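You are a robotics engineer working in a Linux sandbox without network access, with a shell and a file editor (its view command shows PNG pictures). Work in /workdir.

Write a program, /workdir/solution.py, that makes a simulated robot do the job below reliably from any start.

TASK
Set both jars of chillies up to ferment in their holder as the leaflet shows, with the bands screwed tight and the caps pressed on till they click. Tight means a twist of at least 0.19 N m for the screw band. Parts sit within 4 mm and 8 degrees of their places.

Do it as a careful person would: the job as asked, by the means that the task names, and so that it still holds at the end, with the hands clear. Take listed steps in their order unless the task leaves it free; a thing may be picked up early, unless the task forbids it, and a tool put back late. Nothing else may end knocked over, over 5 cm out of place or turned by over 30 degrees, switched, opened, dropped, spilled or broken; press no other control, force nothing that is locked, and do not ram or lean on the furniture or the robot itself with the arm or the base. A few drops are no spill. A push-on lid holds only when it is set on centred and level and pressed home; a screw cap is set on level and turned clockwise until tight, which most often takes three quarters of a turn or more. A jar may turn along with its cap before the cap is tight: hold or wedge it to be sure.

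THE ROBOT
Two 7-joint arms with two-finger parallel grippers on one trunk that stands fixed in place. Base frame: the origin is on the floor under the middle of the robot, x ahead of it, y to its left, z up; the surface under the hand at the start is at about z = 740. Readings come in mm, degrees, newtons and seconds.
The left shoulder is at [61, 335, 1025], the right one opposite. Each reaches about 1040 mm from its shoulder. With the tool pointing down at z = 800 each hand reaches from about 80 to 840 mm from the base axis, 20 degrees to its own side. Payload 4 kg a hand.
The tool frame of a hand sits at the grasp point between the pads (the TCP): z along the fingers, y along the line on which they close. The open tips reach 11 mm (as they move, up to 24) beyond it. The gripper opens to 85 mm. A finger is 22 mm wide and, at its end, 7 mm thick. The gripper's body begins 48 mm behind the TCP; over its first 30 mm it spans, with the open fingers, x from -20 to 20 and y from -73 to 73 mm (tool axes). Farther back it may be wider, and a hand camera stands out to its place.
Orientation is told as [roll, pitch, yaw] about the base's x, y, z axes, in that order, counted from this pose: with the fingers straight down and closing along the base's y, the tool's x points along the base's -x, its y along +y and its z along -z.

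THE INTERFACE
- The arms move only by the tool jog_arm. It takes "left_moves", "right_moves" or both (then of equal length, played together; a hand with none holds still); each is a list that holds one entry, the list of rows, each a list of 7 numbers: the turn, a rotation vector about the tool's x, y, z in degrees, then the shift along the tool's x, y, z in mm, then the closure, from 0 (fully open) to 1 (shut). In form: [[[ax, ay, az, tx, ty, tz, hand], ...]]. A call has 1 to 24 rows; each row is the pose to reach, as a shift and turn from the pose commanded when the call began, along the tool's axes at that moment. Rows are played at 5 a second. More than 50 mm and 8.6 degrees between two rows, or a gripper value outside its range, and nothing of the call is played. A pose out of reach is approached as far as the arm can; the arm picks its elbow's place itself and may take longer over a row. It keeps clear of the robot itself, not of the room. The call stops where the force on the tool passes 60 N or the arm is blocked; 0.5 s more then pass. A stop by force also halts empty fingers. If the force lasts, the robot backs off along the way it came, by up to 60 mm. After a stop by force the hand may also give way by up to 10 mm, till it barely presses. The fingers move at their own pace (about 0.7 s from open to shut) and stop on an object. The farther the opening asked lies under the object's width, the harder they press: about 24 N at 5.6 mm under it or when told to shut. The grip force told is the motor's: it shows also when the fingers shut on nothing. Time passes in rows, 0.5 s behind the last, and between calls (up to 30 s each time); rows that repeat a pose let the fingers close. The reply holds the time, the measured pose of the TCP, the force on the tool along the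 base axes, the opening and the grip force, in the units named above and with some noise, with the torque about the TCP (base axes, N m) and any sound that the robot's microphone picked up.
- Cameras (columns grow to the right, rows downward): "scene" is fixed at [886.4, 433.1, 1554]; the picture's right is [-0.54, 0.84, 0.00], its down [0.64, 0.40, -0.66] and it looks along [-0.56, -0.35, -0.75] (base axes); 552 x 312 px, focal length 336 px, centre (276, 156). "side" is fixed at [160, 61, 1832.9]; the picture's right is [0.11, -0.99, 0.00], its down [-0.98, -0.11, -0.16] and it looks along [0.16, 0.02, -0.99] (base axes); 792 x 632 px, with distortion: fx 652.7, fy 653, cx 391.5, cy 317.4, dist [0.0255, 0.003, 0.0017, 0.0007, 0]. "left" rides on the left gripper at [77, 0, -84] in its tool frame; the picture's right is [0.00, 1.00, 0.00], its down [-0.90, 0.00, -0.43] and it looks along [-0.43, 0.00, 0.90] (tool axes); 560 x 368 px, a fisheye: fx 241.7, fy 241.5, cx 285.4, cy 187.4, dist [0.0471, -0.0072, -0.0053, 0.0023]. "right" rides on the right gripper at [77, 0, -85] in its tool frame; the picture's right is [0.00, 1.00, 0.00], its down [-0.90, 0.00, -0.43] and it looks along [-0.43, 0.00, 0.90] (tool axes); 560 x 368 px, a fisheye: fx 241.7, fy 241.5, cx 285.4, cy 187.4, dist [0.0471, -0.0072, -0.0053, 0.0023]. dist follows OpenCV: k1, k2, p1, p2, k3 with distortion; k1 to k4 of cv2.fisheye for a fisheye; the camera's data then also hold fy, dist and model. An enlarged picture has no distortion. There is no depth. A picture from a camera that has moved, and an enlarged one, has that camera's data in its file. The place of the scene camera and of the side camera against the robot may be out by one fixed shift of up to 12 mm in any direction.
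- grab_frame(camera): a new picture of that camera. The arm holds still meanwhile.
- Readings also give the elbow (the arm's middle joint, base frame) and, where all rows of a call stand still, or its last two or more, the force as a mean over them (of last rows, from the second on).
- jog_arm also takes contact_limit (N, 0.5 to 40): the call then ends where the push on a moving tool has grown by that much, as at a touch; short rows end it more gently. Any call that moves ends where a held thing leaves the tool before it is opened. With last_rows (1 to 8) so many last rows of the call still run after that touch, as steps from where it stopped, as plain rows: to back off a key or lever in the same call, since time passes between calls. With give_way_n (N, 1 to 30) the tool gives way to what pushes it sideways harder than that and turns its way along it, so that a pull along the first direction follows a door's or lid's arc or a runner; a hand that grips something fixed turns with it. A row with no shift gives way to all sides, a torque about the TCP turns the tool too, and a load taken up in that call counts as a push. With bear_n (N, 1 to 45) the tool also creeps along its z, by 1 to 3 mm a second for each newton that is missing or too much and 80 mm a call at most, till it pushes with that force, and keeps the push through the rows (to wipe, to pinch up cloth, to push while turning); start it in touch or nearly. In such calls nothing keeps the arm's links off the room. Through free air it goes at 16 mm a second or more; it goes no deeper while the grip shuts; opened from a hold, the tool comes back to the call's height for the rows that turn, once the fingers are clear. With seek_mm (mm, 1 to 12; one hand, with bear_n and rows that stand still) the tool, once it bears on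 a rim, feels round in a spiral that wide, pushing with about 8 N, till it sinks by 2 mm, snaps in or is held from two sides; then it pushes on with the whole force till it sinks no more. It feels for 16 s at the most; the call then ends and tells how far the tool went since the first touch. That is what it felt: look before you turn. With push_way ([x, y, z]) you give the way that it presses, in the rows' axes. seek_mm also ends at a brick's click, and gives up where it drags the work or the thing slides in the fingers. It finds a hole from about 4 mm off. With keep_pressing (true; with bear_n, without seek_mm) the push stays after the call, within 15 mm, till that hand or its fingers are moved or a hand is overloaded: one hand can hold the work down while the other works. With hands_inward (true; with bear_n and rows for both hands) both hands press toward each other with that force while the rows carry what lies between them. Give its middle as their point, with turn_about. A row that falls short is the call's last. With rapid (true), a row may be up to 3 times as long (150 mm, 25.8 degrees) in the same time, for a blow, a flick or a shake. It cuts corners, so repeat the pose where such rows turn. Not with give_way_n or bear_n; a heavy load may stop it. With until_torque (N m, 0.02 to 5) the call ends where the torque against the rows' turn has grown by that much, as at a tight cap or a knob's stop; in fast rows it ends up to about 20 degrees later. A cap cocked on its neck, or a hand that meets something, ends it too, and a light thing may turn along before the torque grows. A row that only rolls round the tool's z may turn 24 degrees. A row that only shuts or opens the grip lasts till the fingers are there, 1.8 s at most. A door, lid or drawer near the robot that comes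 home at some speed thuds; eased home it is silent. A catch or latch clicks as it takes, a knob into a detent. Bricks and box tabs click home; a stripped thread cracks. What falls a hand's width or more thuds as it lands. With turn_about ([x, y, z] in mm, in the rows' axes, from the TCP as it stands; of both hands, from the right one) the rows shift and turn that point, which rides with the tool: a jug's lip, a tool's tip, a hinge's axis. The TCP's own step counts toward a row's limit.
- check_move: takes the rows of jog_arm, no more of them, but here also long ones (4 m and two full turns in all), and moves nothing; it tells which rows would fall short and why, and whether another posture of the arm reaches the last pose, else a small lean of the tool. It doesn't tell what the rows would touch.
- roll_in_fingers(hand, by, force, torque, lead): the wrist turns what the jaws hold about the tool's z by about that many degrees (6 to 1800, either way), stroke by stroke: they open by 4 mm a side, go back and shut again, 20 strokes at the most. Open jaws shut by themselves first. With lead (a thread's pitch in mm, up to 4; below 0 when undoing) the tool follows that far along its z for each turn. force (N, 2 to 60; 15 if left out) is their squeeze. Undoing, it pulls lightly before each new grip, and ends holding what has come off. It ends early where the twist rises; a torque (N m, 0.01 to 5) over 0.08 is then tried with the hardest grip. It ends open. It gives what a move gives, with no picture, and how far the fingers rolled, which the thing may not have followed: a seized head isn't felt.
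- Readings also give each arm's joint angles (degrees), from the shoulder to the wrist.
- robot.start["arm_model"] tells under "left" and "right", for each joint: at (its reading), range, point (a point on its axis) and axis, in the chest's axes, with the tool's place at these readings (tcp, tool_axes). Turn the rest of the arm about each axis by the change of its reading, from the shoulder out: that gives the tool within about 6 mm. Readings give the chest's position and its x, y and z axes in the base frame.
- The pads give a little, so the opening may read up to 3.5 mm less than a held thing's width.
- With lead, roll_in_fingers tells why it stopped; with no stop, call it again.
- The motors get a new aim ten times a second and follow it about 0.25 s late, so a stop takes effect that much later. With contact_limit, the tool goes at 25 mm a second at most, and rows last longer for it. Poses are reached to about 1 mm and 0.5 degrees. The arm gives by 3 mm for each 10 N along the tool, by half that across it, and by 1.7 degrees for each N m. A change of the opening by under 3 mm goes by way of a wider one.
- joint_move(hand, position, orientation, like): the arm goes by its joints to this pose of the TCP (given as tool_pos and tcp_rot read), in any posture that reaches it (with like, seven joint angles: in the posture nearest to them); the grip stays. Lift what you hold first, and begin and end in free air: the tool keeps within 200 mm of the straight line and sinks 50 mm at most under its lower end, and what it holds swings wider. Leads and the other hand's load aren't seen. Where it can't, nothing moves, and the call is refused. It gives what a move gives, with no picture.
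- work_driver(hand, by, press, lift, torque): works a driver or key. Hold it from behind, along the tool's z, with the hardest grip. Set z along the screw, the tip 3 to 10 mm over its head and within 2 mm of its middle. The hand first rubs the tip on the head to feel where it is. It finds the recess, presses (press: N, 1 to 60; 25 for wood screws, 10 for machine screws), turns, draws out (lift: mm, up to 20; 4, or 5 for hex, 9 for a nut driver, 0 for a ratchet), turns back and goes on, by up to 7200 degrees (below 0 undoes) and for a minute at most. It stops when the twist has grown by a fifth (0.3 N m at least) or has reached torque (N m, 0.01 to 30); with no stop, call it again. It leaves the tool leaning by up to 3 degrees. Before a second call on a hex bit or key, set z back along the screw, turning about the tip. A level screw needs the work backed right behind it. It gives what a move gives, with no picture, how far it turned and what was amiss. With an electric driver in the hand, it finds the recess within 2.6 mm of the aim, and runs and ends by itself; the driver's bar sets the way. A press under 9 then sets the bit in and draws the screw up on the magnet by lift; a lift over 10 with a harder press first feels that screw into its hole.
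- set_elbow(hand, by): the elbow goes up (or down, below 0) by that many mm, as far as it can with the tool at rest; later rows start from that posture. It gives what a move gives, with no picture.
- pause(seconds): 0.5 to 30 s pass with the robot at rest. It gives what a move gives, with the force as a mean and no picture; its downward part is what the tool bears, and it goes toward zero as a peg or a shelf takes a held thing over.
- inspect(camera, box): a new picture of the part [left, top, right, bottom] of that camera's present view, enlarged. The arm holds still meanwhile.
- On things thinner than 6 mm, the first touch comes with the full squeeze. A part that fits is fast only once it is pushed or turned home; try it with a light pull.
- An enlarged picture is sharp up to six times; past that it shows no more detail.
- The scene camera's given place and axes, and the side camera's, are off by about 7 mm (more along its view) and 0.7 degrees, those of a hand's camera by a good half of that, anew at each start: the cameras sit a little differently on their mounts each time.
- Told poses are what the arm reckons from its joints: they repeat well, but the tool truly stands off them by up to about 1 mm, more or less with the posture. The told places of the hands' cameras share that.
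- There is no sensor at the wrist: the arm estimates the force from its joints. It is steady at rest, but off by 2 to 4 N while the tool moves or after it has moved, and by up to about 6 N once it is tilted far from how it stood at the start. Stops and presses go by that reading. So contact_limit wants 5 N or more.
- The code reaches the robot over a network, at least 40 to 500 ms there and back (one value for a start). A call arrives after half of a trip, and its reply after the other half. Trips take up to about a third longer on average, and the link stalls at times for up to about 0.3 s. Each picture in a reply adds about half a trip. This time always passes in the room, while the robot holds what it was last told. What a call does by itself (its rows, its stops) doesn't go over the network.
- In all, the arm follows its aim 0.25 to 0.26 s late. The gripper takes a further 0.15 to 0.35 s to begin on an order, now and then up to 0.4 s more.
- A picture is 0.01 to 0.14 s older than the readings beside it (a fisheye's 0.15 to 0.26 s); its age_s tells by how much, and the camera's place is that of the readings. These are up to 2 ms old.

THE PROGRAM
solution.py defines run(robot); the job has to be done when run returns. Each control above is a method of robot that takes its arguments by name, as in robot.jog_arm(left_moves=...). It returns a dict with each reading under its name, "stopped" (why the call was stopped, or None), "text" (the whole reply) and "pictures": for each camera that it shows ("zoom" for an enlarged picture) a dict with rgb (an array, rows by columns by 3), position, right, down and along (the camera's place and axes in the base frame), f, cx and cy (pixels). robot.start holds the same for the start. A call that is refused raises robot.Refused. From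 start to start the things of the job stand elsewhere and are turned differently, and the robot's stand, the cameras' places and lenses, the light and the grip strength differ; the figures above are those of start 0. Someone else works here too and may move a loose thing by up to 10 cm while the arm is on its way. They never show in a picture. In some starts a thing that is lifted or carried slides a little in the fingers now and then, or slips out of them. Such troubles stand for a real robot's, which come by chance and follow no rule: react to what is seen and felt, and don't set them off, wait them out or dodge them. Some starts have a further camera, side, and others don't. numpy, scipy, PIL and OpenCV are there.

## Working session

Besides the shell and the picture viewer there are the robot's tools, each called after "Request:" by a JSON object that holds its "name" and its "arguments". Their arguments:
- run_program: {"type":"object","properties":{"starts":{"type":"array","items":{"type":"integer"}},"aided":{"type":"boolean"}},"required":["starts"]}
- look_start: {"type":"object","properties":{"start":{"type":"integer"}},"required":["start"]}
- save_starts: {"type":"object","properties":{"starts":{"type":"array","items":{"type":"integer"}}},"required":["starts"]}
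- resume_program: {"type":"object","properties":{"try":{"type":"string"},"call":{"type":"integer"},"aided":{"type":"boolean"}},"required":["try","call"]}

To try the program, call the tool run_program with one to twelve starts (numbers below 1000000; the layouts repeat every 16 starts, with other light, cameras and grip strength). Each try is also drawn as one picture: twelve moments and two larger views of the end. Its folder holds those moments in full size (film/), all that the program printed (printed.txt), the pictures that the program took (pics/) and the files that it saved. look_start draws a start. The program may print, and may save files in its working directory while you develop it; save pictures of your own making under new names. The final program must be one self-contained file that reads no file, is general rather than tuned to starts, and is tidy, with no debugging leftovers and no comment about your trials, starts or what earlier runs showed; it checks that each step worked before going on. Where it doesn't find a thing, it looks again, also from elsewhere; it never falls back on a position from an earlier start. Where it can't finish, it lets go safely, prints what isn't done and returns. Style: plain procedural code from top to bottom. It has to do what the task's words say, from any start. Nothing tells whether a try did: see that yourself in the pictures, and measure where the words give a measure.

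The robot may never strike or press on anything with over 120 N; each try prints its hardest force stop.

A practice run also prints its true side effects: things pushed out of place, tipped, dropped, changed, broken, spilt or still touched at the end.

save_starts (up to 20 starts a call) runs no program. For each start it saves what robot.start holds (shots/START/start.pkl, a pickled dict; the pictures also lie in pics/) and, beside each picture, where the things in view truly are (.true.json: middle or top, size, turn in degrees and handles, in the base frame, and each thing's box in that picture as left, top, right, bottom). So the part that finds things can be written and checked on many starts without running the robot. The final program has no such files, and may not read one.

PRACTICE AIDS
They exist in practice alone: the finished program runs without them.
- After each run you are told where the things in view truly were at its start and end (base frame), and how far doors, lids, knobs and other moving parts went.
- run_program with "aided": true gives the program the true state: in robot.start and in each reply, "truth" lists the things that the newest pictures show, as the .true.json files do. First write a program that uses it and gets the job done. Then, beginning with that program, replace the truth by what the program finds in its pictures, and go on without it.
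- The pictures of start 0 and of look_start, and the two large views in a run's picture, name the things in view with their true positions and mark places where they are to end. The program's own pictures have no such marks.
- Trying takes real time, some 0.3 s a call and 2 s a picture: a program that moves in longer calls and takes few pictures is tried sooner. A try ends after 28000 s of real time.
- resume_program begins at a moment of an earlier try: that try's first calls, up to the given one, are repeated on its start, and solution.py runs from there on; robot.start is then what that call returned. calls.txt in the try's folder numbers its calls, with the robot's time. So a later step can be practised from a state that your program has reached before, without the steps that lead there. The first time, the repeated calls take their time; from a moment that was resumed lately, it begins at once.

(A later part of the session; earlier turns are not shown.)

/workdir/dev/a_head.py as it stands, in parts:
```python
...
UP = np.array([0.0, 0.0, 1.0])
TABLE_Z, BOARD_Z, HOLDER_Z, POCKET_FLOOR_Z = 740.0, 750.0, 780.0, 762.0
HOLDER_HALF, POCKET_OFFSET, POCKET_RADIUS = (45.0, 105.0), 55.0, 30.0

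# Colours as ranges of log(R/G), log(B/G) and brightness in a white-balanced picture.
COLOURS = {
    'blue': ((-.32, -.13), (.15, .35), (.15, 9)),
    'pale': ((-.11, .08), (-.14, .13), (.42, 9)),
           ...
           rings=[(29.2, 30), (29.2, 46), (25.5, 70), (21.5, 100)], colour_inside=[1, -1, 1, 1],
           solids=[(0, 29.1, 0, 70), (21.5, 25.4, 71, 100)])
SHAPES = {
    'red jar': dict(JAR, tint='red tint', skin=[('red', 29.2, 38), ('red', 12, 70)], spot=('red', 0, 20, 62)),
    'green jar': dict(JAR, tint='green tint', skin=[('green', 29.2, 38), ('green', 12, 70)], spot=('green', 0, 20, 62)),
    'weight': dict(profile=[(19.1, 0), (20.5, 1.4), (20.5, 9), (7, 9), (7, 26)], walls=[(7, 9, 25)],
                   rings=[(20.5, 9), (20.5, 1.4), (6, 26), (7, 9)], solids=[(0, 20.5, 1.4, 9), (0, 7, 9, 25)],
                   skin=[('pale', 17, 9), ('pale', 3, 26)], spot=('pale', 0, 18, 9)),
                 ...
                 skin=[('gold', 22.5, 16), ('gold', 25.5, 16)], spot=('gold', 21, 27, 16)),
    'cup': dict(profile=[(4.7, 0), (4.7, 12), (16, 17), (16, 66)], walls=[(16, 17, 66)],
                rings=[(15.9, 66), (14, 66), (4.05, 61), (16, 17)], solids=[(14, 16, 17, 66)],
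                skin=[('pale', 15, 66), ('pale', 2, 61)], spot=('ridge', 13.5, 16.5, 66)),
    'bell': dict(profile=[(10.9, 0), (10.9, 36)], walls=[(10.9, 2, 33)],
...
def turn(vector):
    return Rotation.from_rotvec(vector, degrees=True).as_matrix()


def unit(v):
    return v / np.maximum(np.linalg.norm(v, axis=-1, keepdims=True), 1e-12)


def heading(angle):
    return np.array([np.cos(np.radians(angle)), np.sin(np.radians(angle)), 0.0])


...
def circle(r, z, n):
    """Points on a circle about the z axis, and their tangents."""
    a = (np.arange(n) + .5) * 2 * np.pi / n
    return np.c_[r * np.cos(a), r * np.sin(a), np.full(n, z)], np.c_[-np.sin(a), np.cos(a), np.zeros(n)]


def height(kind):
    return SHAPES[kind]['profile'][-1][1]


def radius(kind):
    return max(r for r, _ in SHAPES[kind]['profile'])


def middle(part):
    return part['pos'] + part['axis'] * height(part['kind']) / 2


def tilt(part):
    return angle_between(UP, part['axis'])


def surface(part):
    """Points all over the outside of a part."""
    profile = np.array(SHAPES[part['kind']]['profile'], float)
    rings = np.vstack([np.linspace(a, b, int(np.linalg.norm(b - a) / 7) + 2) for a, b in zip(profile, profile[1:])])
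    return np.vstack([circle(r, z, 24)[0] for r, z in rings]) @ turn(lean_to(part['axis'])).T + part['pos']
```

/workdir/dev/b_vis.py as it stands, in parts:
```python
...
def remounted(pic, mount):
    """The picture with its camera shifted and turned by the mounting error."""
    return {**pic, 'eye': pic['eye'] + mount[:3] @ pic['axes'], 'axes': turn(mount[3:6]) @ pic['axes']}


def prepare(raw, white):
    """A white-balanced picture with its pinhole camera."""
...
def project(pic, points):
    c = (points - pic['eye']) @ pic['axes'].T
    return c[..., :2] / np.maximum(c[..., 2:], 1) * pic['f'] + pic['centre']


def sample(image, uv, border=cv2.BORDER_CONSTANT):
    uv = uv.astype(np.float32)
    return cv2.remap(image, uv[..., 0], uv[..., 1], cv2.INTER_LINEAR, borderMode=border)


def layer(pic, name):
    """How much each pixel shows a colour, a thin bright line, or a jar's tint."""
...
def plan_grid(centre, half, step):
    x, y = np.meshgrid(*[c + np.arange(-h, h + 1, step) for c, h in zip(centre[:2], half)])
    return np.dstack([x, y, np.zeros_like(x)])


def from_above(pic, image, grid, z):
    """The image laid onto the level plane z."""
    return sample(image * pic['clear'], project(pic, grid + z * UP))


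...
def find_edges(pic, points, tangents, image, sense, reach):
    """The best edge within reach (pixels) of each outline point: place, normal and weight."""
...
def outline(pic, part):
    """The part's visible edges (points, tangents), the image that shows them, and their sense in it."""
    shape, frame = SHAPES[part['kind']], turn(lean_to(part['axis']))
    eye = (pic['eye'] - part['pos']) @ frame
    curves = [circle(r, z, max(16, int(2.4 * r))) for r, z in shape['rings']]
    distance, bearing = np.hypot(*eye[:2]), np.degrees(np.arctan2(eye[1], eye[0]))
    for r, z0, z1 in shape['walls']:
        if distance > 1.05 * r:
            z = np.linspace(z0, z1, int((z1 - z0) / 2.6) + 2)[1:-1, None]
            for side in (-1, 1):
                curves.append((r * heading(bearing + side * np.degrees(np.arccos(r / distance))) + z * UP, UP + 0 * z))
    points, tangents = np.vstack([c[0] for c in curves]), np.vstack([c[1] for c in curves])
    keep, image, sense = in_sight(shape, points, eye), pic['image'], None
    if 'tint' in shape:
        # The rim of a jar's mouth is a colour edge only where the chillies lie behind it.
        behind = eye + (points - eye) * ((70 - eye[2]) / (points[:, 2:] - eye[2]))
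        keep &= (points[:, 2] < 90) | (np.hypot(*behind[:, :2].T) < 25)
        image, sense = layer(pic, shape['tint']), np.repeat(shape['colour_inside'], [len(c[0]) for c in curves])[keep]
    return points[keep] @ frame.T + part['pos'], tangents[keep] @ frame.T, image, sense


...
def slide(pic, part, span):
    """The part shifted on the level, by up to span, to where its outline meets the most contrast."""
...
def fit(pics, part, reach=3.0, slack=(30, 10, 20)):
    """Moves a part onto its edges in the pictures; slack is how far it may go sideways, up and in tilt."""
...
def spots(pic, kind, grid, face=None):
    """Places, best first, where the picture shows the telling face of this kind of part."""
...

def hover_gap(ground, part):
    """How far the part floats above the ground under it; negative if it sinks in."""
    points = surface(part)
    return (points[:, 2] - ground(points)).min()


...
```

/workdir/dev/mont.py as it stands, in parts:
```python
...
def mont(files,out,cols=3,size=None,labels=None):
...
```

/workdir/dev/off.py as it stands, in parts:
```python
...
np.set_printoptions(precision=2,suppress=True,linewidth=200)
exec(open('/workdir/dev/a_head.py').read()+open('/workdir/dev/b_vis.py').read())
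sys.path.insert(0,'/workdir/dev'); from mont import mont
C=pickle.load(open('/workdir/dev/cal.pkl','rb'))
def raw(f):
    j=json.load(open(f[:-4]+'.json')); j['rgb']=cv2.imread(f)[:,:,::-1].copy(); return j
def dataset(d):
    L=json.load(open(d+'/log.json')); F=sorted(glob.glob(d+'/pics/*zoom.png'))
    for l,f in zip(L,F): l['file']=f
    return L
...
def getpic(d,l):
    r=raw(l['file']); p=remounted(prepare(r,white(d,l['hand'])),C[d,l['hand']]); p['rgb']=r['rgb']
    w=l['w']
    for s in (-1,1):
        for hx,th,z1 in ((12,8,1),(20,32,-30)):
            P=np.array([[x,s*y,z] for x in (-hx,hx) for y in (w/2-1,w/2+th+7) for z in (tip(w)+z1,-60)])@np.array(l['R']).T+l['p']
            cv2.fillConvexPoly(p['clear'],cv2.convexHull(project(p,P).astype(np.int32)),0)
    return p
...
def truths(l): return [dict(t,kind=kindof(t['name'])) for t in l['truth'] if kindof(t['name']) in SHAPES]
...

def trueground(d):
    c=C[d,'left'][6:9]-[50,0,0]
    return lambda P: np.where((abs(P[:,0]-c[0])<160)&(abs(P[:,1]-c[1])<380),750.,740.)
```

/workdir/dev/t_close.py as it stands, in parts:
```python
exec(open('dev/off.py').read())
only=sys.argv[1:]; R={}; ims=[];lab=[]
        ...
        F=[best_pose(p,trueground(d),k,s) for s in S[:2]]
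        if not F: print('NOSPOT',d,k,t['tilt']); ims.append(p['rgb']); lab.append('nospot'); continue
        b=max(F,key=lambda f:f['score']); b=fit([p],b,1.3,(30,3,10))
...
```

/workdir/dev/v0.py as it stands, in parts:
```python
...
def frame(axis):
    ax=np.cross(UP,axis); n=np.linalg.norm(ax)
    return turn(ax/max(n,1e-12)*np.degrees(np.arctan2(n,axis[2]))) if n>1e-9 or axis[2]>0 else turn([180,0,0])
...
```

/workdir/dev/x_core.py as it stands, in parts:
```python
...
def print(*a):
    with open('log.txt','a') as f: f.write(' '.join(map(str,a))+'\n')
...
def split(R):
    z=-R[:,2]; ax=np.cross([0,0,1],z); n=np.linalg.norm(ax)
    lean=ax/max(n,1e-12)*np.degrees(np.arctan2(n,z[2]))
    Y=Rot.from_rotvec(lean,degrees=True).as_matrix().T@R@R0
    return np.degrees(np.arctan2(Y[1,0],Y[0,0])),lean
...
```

View /tmp/m2.png

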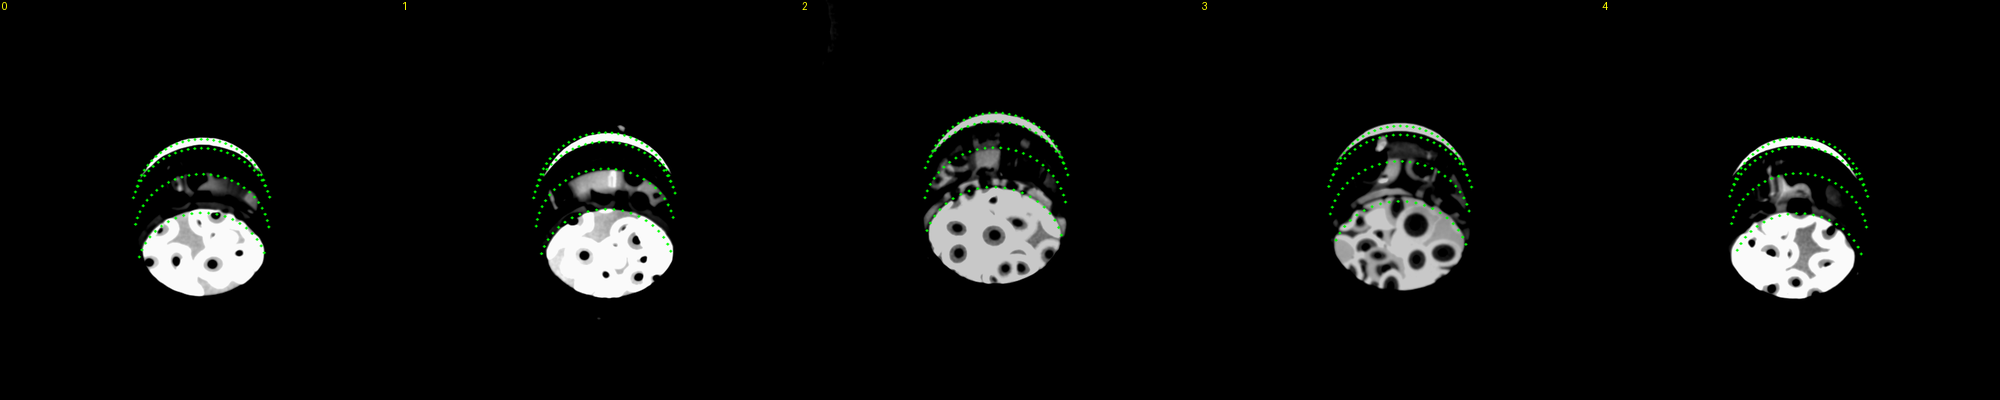

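```bash
cd /workdir; python3 - <<'EOF'
s=open('dev/a_head.py').read()
s=s.replace("solids=[(0, 29.1, 0, 70), (21.5, 25.4, 71, 100)])","solids=[(0, 29.1, 0, 70)])").replace("0, 20, 62)","0, 17, 78)")
s=s.replace("""    'cup': dict(profile=[(4.7, 0), (4.7, 12), (16, 17), (16, 66)], walls=[(16, 17, 66)],
                rings=[(15.9, 66), (14, 66), (4.05, 61), (16, 17)], solids=[(14, 16, 17, 66)],
                skin=[('pale', 15, 66), ('pale', 2, 61)], spot=('ridge', 13.5, 16.5, 66)),""",
"""    'cup': dict(profile=[(4.7, 0), (4.7, 12), (16, 17), (16, 66)], walls=[(16, 17, 66), (4.7, 0, 12)],
                rings=[(15.9, 66), (14, 66), (4.05, 61), (16, 17)], solids=[(14, 16, 17, 66), (0, 16, 13, 17)],
                skin=[('pale', 15, 66), ('pale', 2, 61), ('pale', 4.7, 6)], spot=('ridge', 13.5, 16.5, 66)),""")
open('dev/a_head.py','w').write(s)
s=open('dev/b_vis.py').read()
a=s.index("        # The rim of a jar's mouth"); b=s.index("        image, sense = layer(pic, shape['tint'])")
s=s[:a]+'''        # A jar shows its label from the front, and its chillies in full colour only through the mouth.
        r_chillies, r_mouth = (np.hypot(*(eye + (points - eye) * ((z - eye[2]) / (points[:, 2:] - eye[2])))[:, :2].T)
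                               for z in (70, 100))
        facing = (unit(points[:, :2]) * unit(eye - points)[:, :2]).sum(1) > .06
        keep &= np.where(points[:, 2] < 50, facing, (r_chillies < 25.6) & (r_mouth < 21.6))
'''+s[b:]
a=s.index('def hover_gap')
s=s[:a]+'''def ground(board, points):
    """The height of the board or the table under these points."""
    return np.where((points[..., :2] @ board[:, :2].T < board[:, 2]).all(-1), BOARD_Z, TABLE_Z)


def hover_gap(board, part):
    """How far the part floats above the ground; negative if it sinks in."""
    points = surface(part)
    return (points[:, 2] - ground(board, points)).min()


def settled(board, part, eye):
    """The part moved along the line of sight until it rests on the ground."""
    ray = middle(part) - eye
    return dict(part, pos=part['pos'] - ray * hover_gap(board, part) / ray[2])


def rest_axes(board, kind, spot):
    """The ways a part may rest here: upright, tipped off the edge of the board, or lying."""
    if kind in ('bell', 'cup'):
        return [UP] + [heading(way) for way in range(0, 180 if kind == 'bell' else 360, 30)]
    outside = board[:, :2] @ spot[:2] - board[:, 2]
    edges = [np.r_[edge[:2], 0] for edge, d in zip(board, outside) if -15 < d < radius(kind) + 15]
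    ways = edges + ([unit(sum(edges))] if len(edges) > 1 else [])
    tilts = (11, 17) if 'jar' in kind else (13, 21, 29)
    return [UP] + [unit(UP + way * np.tan(np.radians(t))) for way in ways for t in tilts]


def best_pose(pic, board, kind, spot, axes):
    """The best fit of a part seen at the spot, starting from each of these axes."""
    best = dict(score=-1)
    for axis in axes:
        seen = SHAPES[kind]['spot'][3] if axis[2] else height(kind) / 2
        part = settled(board, dict(kind=kind, pos=spot - seen * axis, axis=axis), pic['eye'])
        part = settled(board, slide(pic, part, 12), pic['eye'])
        part = fit([pic], part, 3, (30, 3, 3 if axis is UP else 8))
        part['score'] -= min(.15, .025 * max(0, abs(hover_gap(board, part)) - 2)) + .03 * (axis is not UP)
        best = max(best, part, key=lambda p: p['score'])
        if best['score'] > .9 and axis is UP:
            break
    return best


def detect(pic, board, kind, grid, lying=False):
    """All parts of this kind that the picture shows on or beside the board."""
    found = []
    for face in [None] + [('pale', 0, 13, 16)] * (lying and kind == 'cup'):
        for spot in spots(pic, kind, grid, face):
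            if (board[:, :2] @ spot[:2] - board[:, 2]).max() < 150:
                axes = rest_axes(board, kind, spot)
                if kind == 'cup':
                    axes = axes[1:] if face else axes[:1]
                found.append(best_pose(pic, board, kind, spot, axes))
    return [part for part in found if part['score'] > GOOD_SCORE]


def strongest(candidates, wanted):
    """The best-rated parts that do not overlap, no more of each kind than wanted."""
    kept = []
    for part in sorted(candidates, key=lambda p: -p['score']):
        apart = all(np.linalg.norm((middle(part) - middle(p))[:2]) > .7 * (radius(part['kind']) + radius(p['kind']))
                    for p in kept)
        if apart and sum(p['kind'] == part['kind'] for p in kept) < wanted[part['kind']]:
            kept.append(part)
    return kept


# ---------------------------------------------------------------- holder, board and leaflet

def disc(size):
    return cv2.getStructuringElement(cv2.MORPH_ELLIPSE, (size, size))


def regions(mask, grid):
    """The contours (x, y) of a mask's regions, largest first."""
    contours = cv2.findContours(mask.astype(np.uint8), cv2.RETR_EXTERNAL, cv2.CHAIN_APPROX_NONE)[0]
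    return [grid[c[:, 0, 1], c[:, 0, 0], :2].astype(np.float32) for c in sorted(contours, key=cv2.contourArea)[::-1]]


def spot_holder(pic):
    """A rough (x, y, yaw) of the holder, a white block of known size; None if it does not show."""
    grid = plan_grid(pic['eye'], (450, 450), 3)
    plane = from_above(pic, pic['image'].min(2), grid, HOLDER_Z)
    best, least = None, 45
    for level in np.percentile(plane[plane > 0], range(40, 96, 5)):
        for contour in regions(cv2.morphologyEx(np.uint8(plane > level), cv2.MORPH_OPEN, np.ones((9, 9))), grid):
            (x, y), (a, b), angle = cv2.minAreaRect(contour)
            misfit = abs(min(a, b) - 2 * HOLDER_HALF[0]) + abs(max(a, b) - 2 * HOLDER_HALF[1])
            misfit += 100 * (1 - cv2.contourArea(contour) / max(a * b, 1))
            if misfit < least:
                best, least = np.array([x, y, (angle + (90 if a > b else 0) + 90) % 180 - 90]), misfit
    return best


def on_holder(holder, points):
    """Points given from the middle of the holder's top, in the base frame."""
    return np.asarray(points, float) @ turn(holder[2] * UP).T + [holder[0], holder[1], HOLDER_Z]


def fit_holder(pics, holder, mount_free):
    """Fits the holder's (x, y, yaw), and the camera's mounting error if it is free; also tells how well."""
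    along, curves = np.linspace(-.93, .93, 30)[:, None], []
    for side in (-1, 1):
        rim, tangents = circle(POCKET_RADIUS, 0, 48)
        curves.append((rim + [0, side * POCKET_OFFSET, 0], tangents))
        for out, way, (a, b) in ((0, 90, HOLDER_HALF), (90, 0, HOLDER_HALF[::-1])):
            curves.append((side * a * heading(out) + along * b * heading(way), heading(way) + 0 * along))
    points, tangents = np.vstack([c[0] for c in curves]), np.vstack([c[1] for c in curves])
    stiffness = np.r_[2, 2, 2, 20, 20, 20] * (1 if mount_free else 1e3)
    x = np.r_[np.zeros(6), holder]
    for reach in (24, 16, 10, 6, 3, 2):
        found = [find_edges(remounted(pic, x), on_holder(x[6:], points), tangents @ turn(x[8] * UP).T,
                            pic['image'], None, reach) for pic in pics]

        def gaps(x):
            return np.concatenate([((project(remounted(pic, x), on_holder(x[6:], points)) - edges) * normal).sum(1)
                                   for pic, (edges, normal, _) in zip(pics, found)])

        def cost(x):
            r = weights * gaps(x) / scale
            return np.r_[np.sign(r) * scale * np.sqrt(np.log1p(r * r)), x[:6] * stiffness]

        weights, scale = np.concatenate([f[2] for f in found]), max(1, reach / 3)
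        x = least_squares(cost, x).x
    return x[:6], x[6:], np.mean((np.abs(gaps(x)) < 1.5) & (weights > .3))


def shared_view(pics, colour, grid):
    """Where every picture that covers a place of the board's level shows this colour."""
    seen = np.array([from_above(pic, 1.0, grid, BOARD_Z - 1) > .99 for pic in pics])
    shows = np.array([from_above(pic, layer(pic, colour), grid, BOARD_Z - 1) > .5 for pic in pics])
    return seen.any(0) & (shows | ~seen).all(0), (shows & seen).any(0)


def find_board(pics, grid):
    """The blue board's four edges, each as its outward normal (x, y) and its offset."""
    blue = cv2.morphologyEx(np.uint8(shared_view(pics, 'blue', grid)[1]), cv2.MORPH_OPEN, disc(7))
    contour = regions(cv2.morphologyEx(blue, cv2.MORPH_CLOSE, disc(7)), grid)[0]
    corners, edges = cv2.boxPoints(cv2.minAreaRect(contour)), []
    for a, b in zip(corners, np.roll(corners, 1, 0)):
        normal = unit((a + b) / 2 - corners.mean(0))
        dx, dy, x, y = cv2.fitLine(contour[(a - contour) @ normal < 15], cv2.DIST_L1, 0, .01, .01)[:, 0]
        normal = np.array([dy, -dx]) * np.sign(np.dot([dy, -dx], normal))
        edges.append([*normal, normal @ [x, y] + 1])
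    return np.array(edges, float)


def find_fixtures(pics, grid, holder, board, parts):
    """Points (x, y, z, wanted clearance) on the low white things around, and on the standing leaflet."""
    pale = shared_view(pics, 'pale', grid)[0]
    front = board[np.argmin(board[:, 0])]
    pale &= grid[..., :2] @ front[:2] < front[2]
    pale &= (np.abs((grid - on_holder(holder, [0, 0, 0])) @ turn(holder[2] * UP))[..., :2] > np.add(HOLDER_HALF, 14)).any(2)
    for part in parts:
        pale &= cKDTree(surface(part)[:, :2]).query(grid[..., :2], distance_upper_bound=12)[0] > 12
    pale = cv2.morphologyEx(np.uint8(pale), cv2.MORPH_OPEN, disc(5))
    fixtures = [np.c_[grid[::2, ::2][pale[::2, ::2] > 0][:, :2], np.tile([BOARD_Z + 17, 5], (pale[::2, ::2].sum(), 1))]]
    sheets = [c for c in regions(cv2.morphologyEx(pale, cv2.MORPH_CLOSE, disc(9)), grid) if cv2.contourArea(c) > 8000]
    if sheets:
        contour = min(sheets, key=lambda c: np.linalg.norm(c - holder[:2], axis=1).min())
        depths = {way: contour @ heading(way)[:2] for way in range(-60, 61)}
        way = max(depths, key=lambda w: (depths[w] < depths[w].min() + 7).sum())
        foot = contour[depths[way] < depths[way].min() + 10] @ heading(way + 90)[:2]
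        s, z = (a.reshape(-1, 1) for a in np.mgrid[foot.min() - 15:foot.max() + 20:10, 0:271:10])
        wall = s * heading(way + 90) + (depths[way].min() + .33 * z) * heading(way) + (TABLE_Z + z) * UP
        fixtures.append(np.c_[wall, np.full(len(wall), 20)])
    return np.vstack(fixtures)


'''
open('dev/b_vis.py','w').write(s)
s=open('dev/a_head.py').read()
s=s.replace("\n\n# Colours as","\nGOOD_SCORE = .42\n\n# Colours as",1)
open('dev/a_head.py','w').write(s)
s=open('dev/off.py').read()
s=s[:s.index('def trueground')]+'''def trueboard(d):
    c=C[d,'left'][6:9]-[50,0,0]
    return np.array([[1,0,c[0]+160],[-1,0,160-c[0]],[0,1,c[1]+380],[0,-1,380-c[1]]])
'''
open('dev/off.py','w').write(s)
s=open('dev/t_close.py').read()
a=s.index("        S=spots"); b=s.index("        if not F")
s=s[:a]+"        F=detect(p,trueboard(d),k,plan_grid(np.array(l['X']),(45,45),1.5),True)\n"+s[b:]
open('dev/t_close.py','w').write(s)
EOF
python3 dev/t_close.py
cat > dev/t_surv.py <<'EOF'
exec(open('dev/off.py').read())
ims=[];lab=[]
for d in sorted({k[0] for k in C}):
    if sys.argv[1:] and d.split('start')[-1] not in sys.argv[1:]: continue
    L=dataset(d); t0=time.time()
    f=L[0]; H0=spot_holder(prepare(raw(f['file']),np.full(3,200.)))
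    Ls=[l for l in L if l['tag']=='survey']; pics=[getpic(d,l) for l in Ls]
    H=np.r_[C[d,'left'][6:8],0]; grid=plan_grid(H,(360,560),2)
    board=find_board(pics,grid); t1=time.time()
    cand=[c for p in pics for k in SHAPES for c in detect(p,board,k,grid,True)]; t2=time.time()
    W={k:1 if 'jar' in k else 2 for k in SHAPES}; parts=strongest(cand,W)
    T={}
    for l in Ls:
        for t in truths(l): T[tuple(t['centre'])]=t
    print(d[5:],'holder',H0-H,'board',(board[:,2]-board[:,:2]@(H[:2]-[50,0])).round(1),np.degrees(np.arctan2(board[:,1],board[:,0])).round(1),'n',len(parts),len(T),'time %.1f %.1f'%(t1-t0,t2-t1))
    mn=1
    for t in T.values():
        c=[p for p in parts if p['kind']==t['kind'] and np.linalg.norm(middle(p)-t['centre'])<15]
        if not c: print('   MISS',t['kind'],t['centre'],t['tilt']); continue
        e=middle(c[0])-t['centre']; mn=min(mn,c[0]['score'])
        if abs(e).max()>4.5 or abs(tilt(c[0])-t['tilt'])>7 or c[0]['score']<.65: print('   off',t['kind'],e,'tilt %.0f/%d score %.2f'%(tilt(c[0]),t['tilt'],c[0]['score']))
    fp=[(c['kind'],round(c['score'],2),middle(c).round().tolist(),any(c is p for p in parts)) for c in cand if not any(c['kind']==t['kind'] and np.linalg.norm(middle(c)-t['centre'])<15 for t in T.values())]
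    print('   false',sorted(fp,key=lambda a:-a[1])[:3])
    fx=find_fixtures(pics,grid,H,board,parts)
    seen=np.array([from_above(p,1.0,grid,749) for p in pics]); im=sum(sample(p['rgb'].astype(np.float32),project(p,grid+749*UP))*s[...,None] for p,s in zip(pics,seen))/np.maximum(seen.sum(0),1e-3)[...,None]
    im=np.ascontiguousarray(im.astype(np.uint8)); px=lambda P:((P[:2]-grid[0,0,:2])/2).round().astype(int)
    for P in fx:
        if P[3]<10 or P[2] in (740,1000): im[np.clip(px(P)[1],0,560),np.clip(px(P)[0],0,360)]=(255,0,255) if P[3]<10 else (255,0,0)
    for p in parts: cv2.circle(im,tuple(map(int,px(middle(p)))),int(radius(p['kind'])/2),(0,255,0),1)
    ims.append(im); lab.append(d[5:])
mont(ims,'/tmp/m2.png',5,None,lab)
EOF
python3 dev/t_surv.py
```

```text
004_start0 band [-3.63 -0.64 -0.5 ] tilt 0.2/0 score 0.99
004_start0 cap [-4.21  1.03 -0.46] tilt 1.0/0 score 0.99
005_start10 bell [-0.39  0.58  0.45] tilt 84.0/89 score 0.98
red jar 9 med [ 0.54  0.29 -1.61  0.24  0.91  0.03] mad [0.41 0.55 1.5  0.23 0.02 0.01] minscore 0.7
cup 20 med [-0.14  0.5  -0.1   0.4   1.    0.86] mad [0.86 0.73 0.42 0.16 0.   0.2 ] minscore 0.84
lid 20 med [-0.01  0.25 -0.09  0.23  0.97  0.05] mad [0.48 1.03 0.41 0.15 0.02 0.02] minscore 0.94
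band 20 med [-0.   -0.23  0.34  0.41  0.99  0.14] mad [0.71 0.72 0.23 0.18 0.01 0.04] minscore 0.83
weight 20 med [0.09 0.05 0.71 0.18 0.95 0.03] mad [0.47 0.93 0.74 0.08 0.02 0.01] minscore 0.91
cap 20 med [-0.38  0.12  0.56  1.16  0.99  0.02] mad [1.14 1.1  0.56 0.2  0.02 0.  ] minscore 0.9
green jar 9 med [ 0.11 -0.41 -0.45  0.19  0.91  0.03] mad [0.18 0.44 0.27 0.1  0.03 0.  ] minscore 0.8
bell 20 med [ 0.13  0.16 -0.37  0.27  0.96  0.03] mad [0.8  0.77 0.82 0.23 0.03 0.01] minscore 0.77
004_start0 holder [-1.13 -8.72  0.  ] board [379.  158.1 383.  157. ] [ 90.  179.8 -90.    0. ] n 14 14 time 0.8 8.9
   false [('cap', np.float64(0.79), [661.0, 5.0, 746.0], False), ('cap', np.float64(0.72), [652.0, -68.0, 746.0], False), ('cap', np.float64(0.72), [664.0, 24.0, 746.0], False)]
004_start12 holder [-1.87 -4.07  0.  ] board [158.1 379.  159.  379. ] [-179.8  -90.     0.    90. ] n 14 15 time 0.8 8.1
   MISS cup [486.0, 15.0, 766.0] 90
   MISS red jar [626.0, 239.0, 800.0] 0
   false [('cap', np.float64(0.82), [767.0, 54.0, 746.0], False), ('cap', np.float64(0.8), [760.0, -40.0, 746.0], False), ('cap', np.float64(0.79), [768.0, 78.0, 746.0], False)]
004_start3 holder [ 3.13 -3.37  0.  ] board [377. 159. 380. 157.] [  90.  -180.   -90.4    0.3] n 14 14 time 1.0 8.9
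   off red jar [-3.07  0.04 -0.06] tilt 21/14 score 0.63
   off weight [0.4  2.14 2.32] tilt 1/28 score 0.90
   false [('cap', np.float64(0.91), [770.0, -23.0, 746.0], False), ('cap', np.float64(0.83), [754.0, 68.0, 746.0], False), ('cap', np.float64(0.76), [746.0, 26.0, 746.0], False)]
005_start1 holder [-1.98 -0.27  0.  ] board [160.  379.  156.3 381. ] [179.7 -90.    0.2  90. ] n 13 14 time 0.7 10.8
   off red jar [-0.55  1.38 -1.69] tilt 0/0 score 0.49
   MISS green jar [469.0, -282.0, 800.0] 0
   false [('cap', np.float64(0.83), [713.0, -94.0, 746.0], False), ('cap', np.float64(0.75), [714.0, -76.0, 746.0], False), ('cap', np.float64(0.75), [712.0, -143.0, 746.0], False)]
005_start10 holder [-4.92  1.43  0.  ] board [159. 381. 157. 379.] [180. -90.   0.  90.] n 14 14 time 0.8 9.0
   off green jar [-0.72  1.67  0.67] tilt 1/0 score 0.55
   false [('cap', np.float64(0.8), [734.0, -78.0, 746.0], False), ('cap', np.float64(0.79), [735.0, -99.0, 746.0], False), ('cap', np.float64(0.76), [728.0, -147.0, 746.0], False)]
005_start11 holder [-0.2   2.75  0.  ] board [381. 159. 381. 157.] [ 90. 180. -90.   0.] n 14 14 time 0.9 10.1
   off bell [ 7.1  -7.54 10.82] tilt 87/89 score 0.72
   false [('cup', np.float64(0.84), [371.0, 97.0, 766.0], False), ('cap', np.float64(0.75), [758.0, -109.0, 746.0], False), ('cap', np.float64(0.75), [756.0, -90.0, 746.0], False)]
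005_start13 holder [ 4.48 -6.74  0.  ] board [157.7 381.  160.  379. ] [-179.8  -90.     0.2   90. ] n 13 14 time 0.8 8.2
   MISS red jar [532.0, 532.0, 800.0] 0
   false [('cap', np.float64(0.82), [707.0, 85.0, 746.0], False), ('cap', np.float64(0.8), [708.0, 110.0, 746.0], False), ('cap', np.float64(0.8), [709.0, 38.0, 746.0], False)]
005_start15 holder [ 0.3  -7.59  0.  ] board [379.  159.  380.1 157.9] [ 90.  180.  -89.6  -0.2] n 14 14 time 0.9 10.3
   false [('cap', np.float64(0.82), [755.0, 97.0, 746.0], False), ('cap', np.float64(0.8), [751.0, -24.0, 746.0], False), ('cap', np.float64(0.75), [754.0, 68.0, 746.0], False)]
005_start2 holder [-3.89 -5.41  0.  ] board [159.  381.  158.  379.9] [180.  -90.   -0.2  90.4] n 13 14 time 0.7 7.9
   MISS green jar [512.0, -258.0, 800.0] 0
   false [('cap', np.float64(0.78), [730.0, -64.0, 746.0], False), ('cap', np.float64(0.78), [732.0, -45.0, 746.0], False), ('cap', np.float64(0.77), [729.0, -19.0, 746.0], False)]
005_start7 holder [-0.87  6.8   0.  ] board [157.  379.4 159.  379. ] [-180.   -89.3   -0.    90. ] n 14 14 time 0.7 8.1
   off green jar [-0.08  0.24 -0.77] tilt 0/0 score 0.46
   false [('cap', np.float64(0.83), [736.0, -213.0, 746.0], False), ('cap', np.float64(0.82), [733.0, -165.0, 746.0], False), ('cap', np.float64(0.79), [733.0, -140.0, 746.0], False)]
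```

```bash
cd /workdir; ls; ls dev; wc -l dev/*.py; cat dev/a_head.py
```

```text
dev
pics
runs
shots
solution.py
start0
a_head.py
b_vis.py
cal.pkl
lg.sh
mont.py
off.py
t_cal.py
t_close.py
t_col.py
t_dim.py
t_dim0.py
t_fing.py
t_j.py
t_surv.py
v0.py
x_core.py
x_mech.py
x_run.py
  109 dev/a_head.py
  363 dev/b_vis.py
   16 dev/mont.py
   40 dev/off.py
   13 dev/t_cal.py
   20 dev/t_close.py
   38 dev/t_col.py
   54 dev/t_dim.py
   17 dev/t_dim0.py
   14 dev/t_fing.py
    8 dev/t_j.py
   31 dev/t_surv.py
  109 dev/v0.py
   77 dev/x_core.py
   54 dev/x_mech.py
   16 dev/x_run.py
  979 total
"""Sets two jars of chillies up to ferment, as the leaflet shows.

All lengths are mm and all angles degrees, in the robot's base frame. Every part is a body of
revolution: its pose is the centre of its foot (pos) and the direction from foot to top (axis).
"""
import cv2
import numpy as np
from scipy.optimize import least_squares
from scipy.spatial import cKDTree
from scipy.spatial.transform import Rotation

UP = np.array([0.0, 0.0, 1.0])
TABLE_Z, BOARD_Z, HOLDER_Z, POCKET_FLOOR_Z = 740.0, 750.0, 780.0, 762.0
HOLDER_HALF, POCKET_OFFSET, POCKET_RADIUS = (45.0, 105.0), 55.0, 30.0
GOOD_SCORE = .42

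# Colours as ranges of log(R/G), log(B/G) and brightness in a white-balanced picture.
COLOURS = {
    'blue': ((-.32, -.13), (.15, .35), (.15, 9)),
    'pale': ((-.11, .08), (-.14, .13), (.42, 9)),
    'black': ((-.16, .10), (-.10, .20), (0, .40)),
    'gold': ((-.10, .16), (-.70, -.28), (.25, 9)),
    'yellow': ((.03, .30), (-9, -.48), (.25, 9)),
    'orange': ((.36, .90), (-9, -.14), (.35, 9)),
    'red': ((.35, 9), (-.45, .25), (.10, 9)),
    'green': ((-9, -.13), (-9, .05), (.08, 9)),
}

# profile: the outer contour (r, z); rings: circular edges (r, z); walls: cylinder sides (r, z0, z1);
# solids: what hides edges (r0, r1, z0, z1); skin: (colour, r, z); spot: the telling face (colour, r0, r1, z).
JAR = dict(profile=[(27, 0), (29.1, 3), (29.1, 80), (24.5, 100)], walls=[],
           rings=[(29.2, 30), (29.2, 46), (25.5, 70), (21.5, 100)], colour_inside=[1, -1, 1, 1],
           solids=[(0, 29.1, 0, 70)])
SHAPES = {
    'red jar': dict(JAR, tint='red tint', skin=[('red', 29.2, 38), ('red', 12, 70)], spot=('red', 0, 17, 78)),
    'green jar': dict(JAR, tint='green tint', skin=[('green', 29.2, 38), ('green', 12, 70)], spot=('green', 0, 17, 78)),
    'weight': dict(profile=[(19.1, 0), (20.5, 1.4), (20.5, 9), (7, 9), (7, 26)], walls=[(7, 9, 25)],
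                   rings=[(20.5, 9), (20.5, 1.4), (6, 26), (7, 9)], solids=[(0, 20.5, 1.4, 9), (0, 7, 9, 25)],
                   skin=[('pale', 17, 9), ('pale', 3, 26)], spot=('pale', 0, 18, 9)),
    'lid': dict(profile=[(21, 0), (24.4, 6), (24.4, 9), (10, 9), (10, 24)], walls=[(10, 9, 24)],
                rings=[(24.4, 9), (24.4, 6), (10, 24), (10, 9)], solids=[(0, 24.4, 6, 9), (0, 10, 9, 24)],
                skin=[('pale', 20, 9), ('black', 6, 24)], spot=('black', 0, 9, 18)),
    'band': dict(profile=[(28.3, 0), (27.9, 16)], walls=[],
                 rings=[(27.85, 16), (19.8, 16), (28.3, 0)], solids=[(19.8, 27.9, 0, 16)],
                 skin=[('gold', 22.5, 16), ('gold', 25.5, 16)], spot=('gold', 21, 27, 16)),
    'cup': dict(profile=[(4.7, 0), (4.7, 12), (16, 17), (16, 66)], walls=[(16, 17, 66), (4.7, 0, 12)],
                rings=[(15.9, 66), (14, 66), (4.05, 61), (16, 17)], solids=[(14, 16, 17, 66), (0, 16, 13, 17)],
                skin=[('pale', 15, 66), ('pale', 2, 61), ('pale', 4.7, 6)], spot=('ridge', 13.5, 16.5, 66)),
    'bell': dict(profile=[(10.9, 0), (10.9, 36)], walls=[(10.9, 2, 33)],
                 rings=[(9.6, 36), (10.9, 1)], solids=[(0, 10.9, 1, 33), (0, 9.6, 0, 36)],
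                 skin=[('yellow', 6, 36), ('yellow', 10.9, 26)], spot=('yellow', 0, 9, 28)),
    'cap': dict(profile=[(19.5, 0), (19, 12)], walls=[],
                rings=[(18.95, 12), (19.5, 0)], solids=[(0, 19, 0, 12)],
                skin=[('orange', 8, 12), ('orange', 16, 12)], spot=('orange', 0, 17, 12)),
}


# ---------------------------------------------------------------- geometry

def turn(vector):
    return Rotation.from_rotvec(vector, degrees=True).as_matrix()


def unit(v):
    return v / np.maximum(np.linalg.norm(v, axis=-1, keepdims=True), 1e-12)


def heading(angle):
    return np.array([np.cos(np.radians(angle)), np.sin(np.radians(angle)), 0.0])


def angle_between(a, b):
    return np.degrees(np.arctan2(np.linalg.norm(np.cross(a, b)), np.dot(a, b)))


def lean_to(axis):
    """The rotation vector that tips the vertical onto this axis."""
    return unit(np.cross(UP, axis)) * angle_between(UP, axis)


def circle(r, z, n):
    """Points on a circle about the z axis, and their tangents."""
    a = (np.arange(n) + .5) * 2 * np.pi / n
    return np.c_[r * np.cos(a), r * np.sin(a), np.full(n, z)], np.c_[-np.sin(a), np.cos(a), np.zeros(n)]


def height(kind):
    return SHAPES[kind]['profile'][-1][1]


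def radius(kind):
    return max(r for r, _ in SHAPES[kind]['profile'])


def middle(part):
    return part['pos'] + part['axis'] * height(part['kind']) / 2


def tilt(part):
    return angle_between(UP, part['axis'])


def surface(part):
    """Points all over the outside of a part."""
    profile = np.array(SHAPES[part['kind']]['profile'], float)
    rings = np.vstack([np.linspace(a, b, int(np.linalg.norm(b - a) / 7) + 2) for a, b in zip(profile, profile[1:])])
    return np.vstack([circle(r, z, 24)[0] for r, z in rings]) @ turn(lean_to(part['axis'])).T + part['pos']
```

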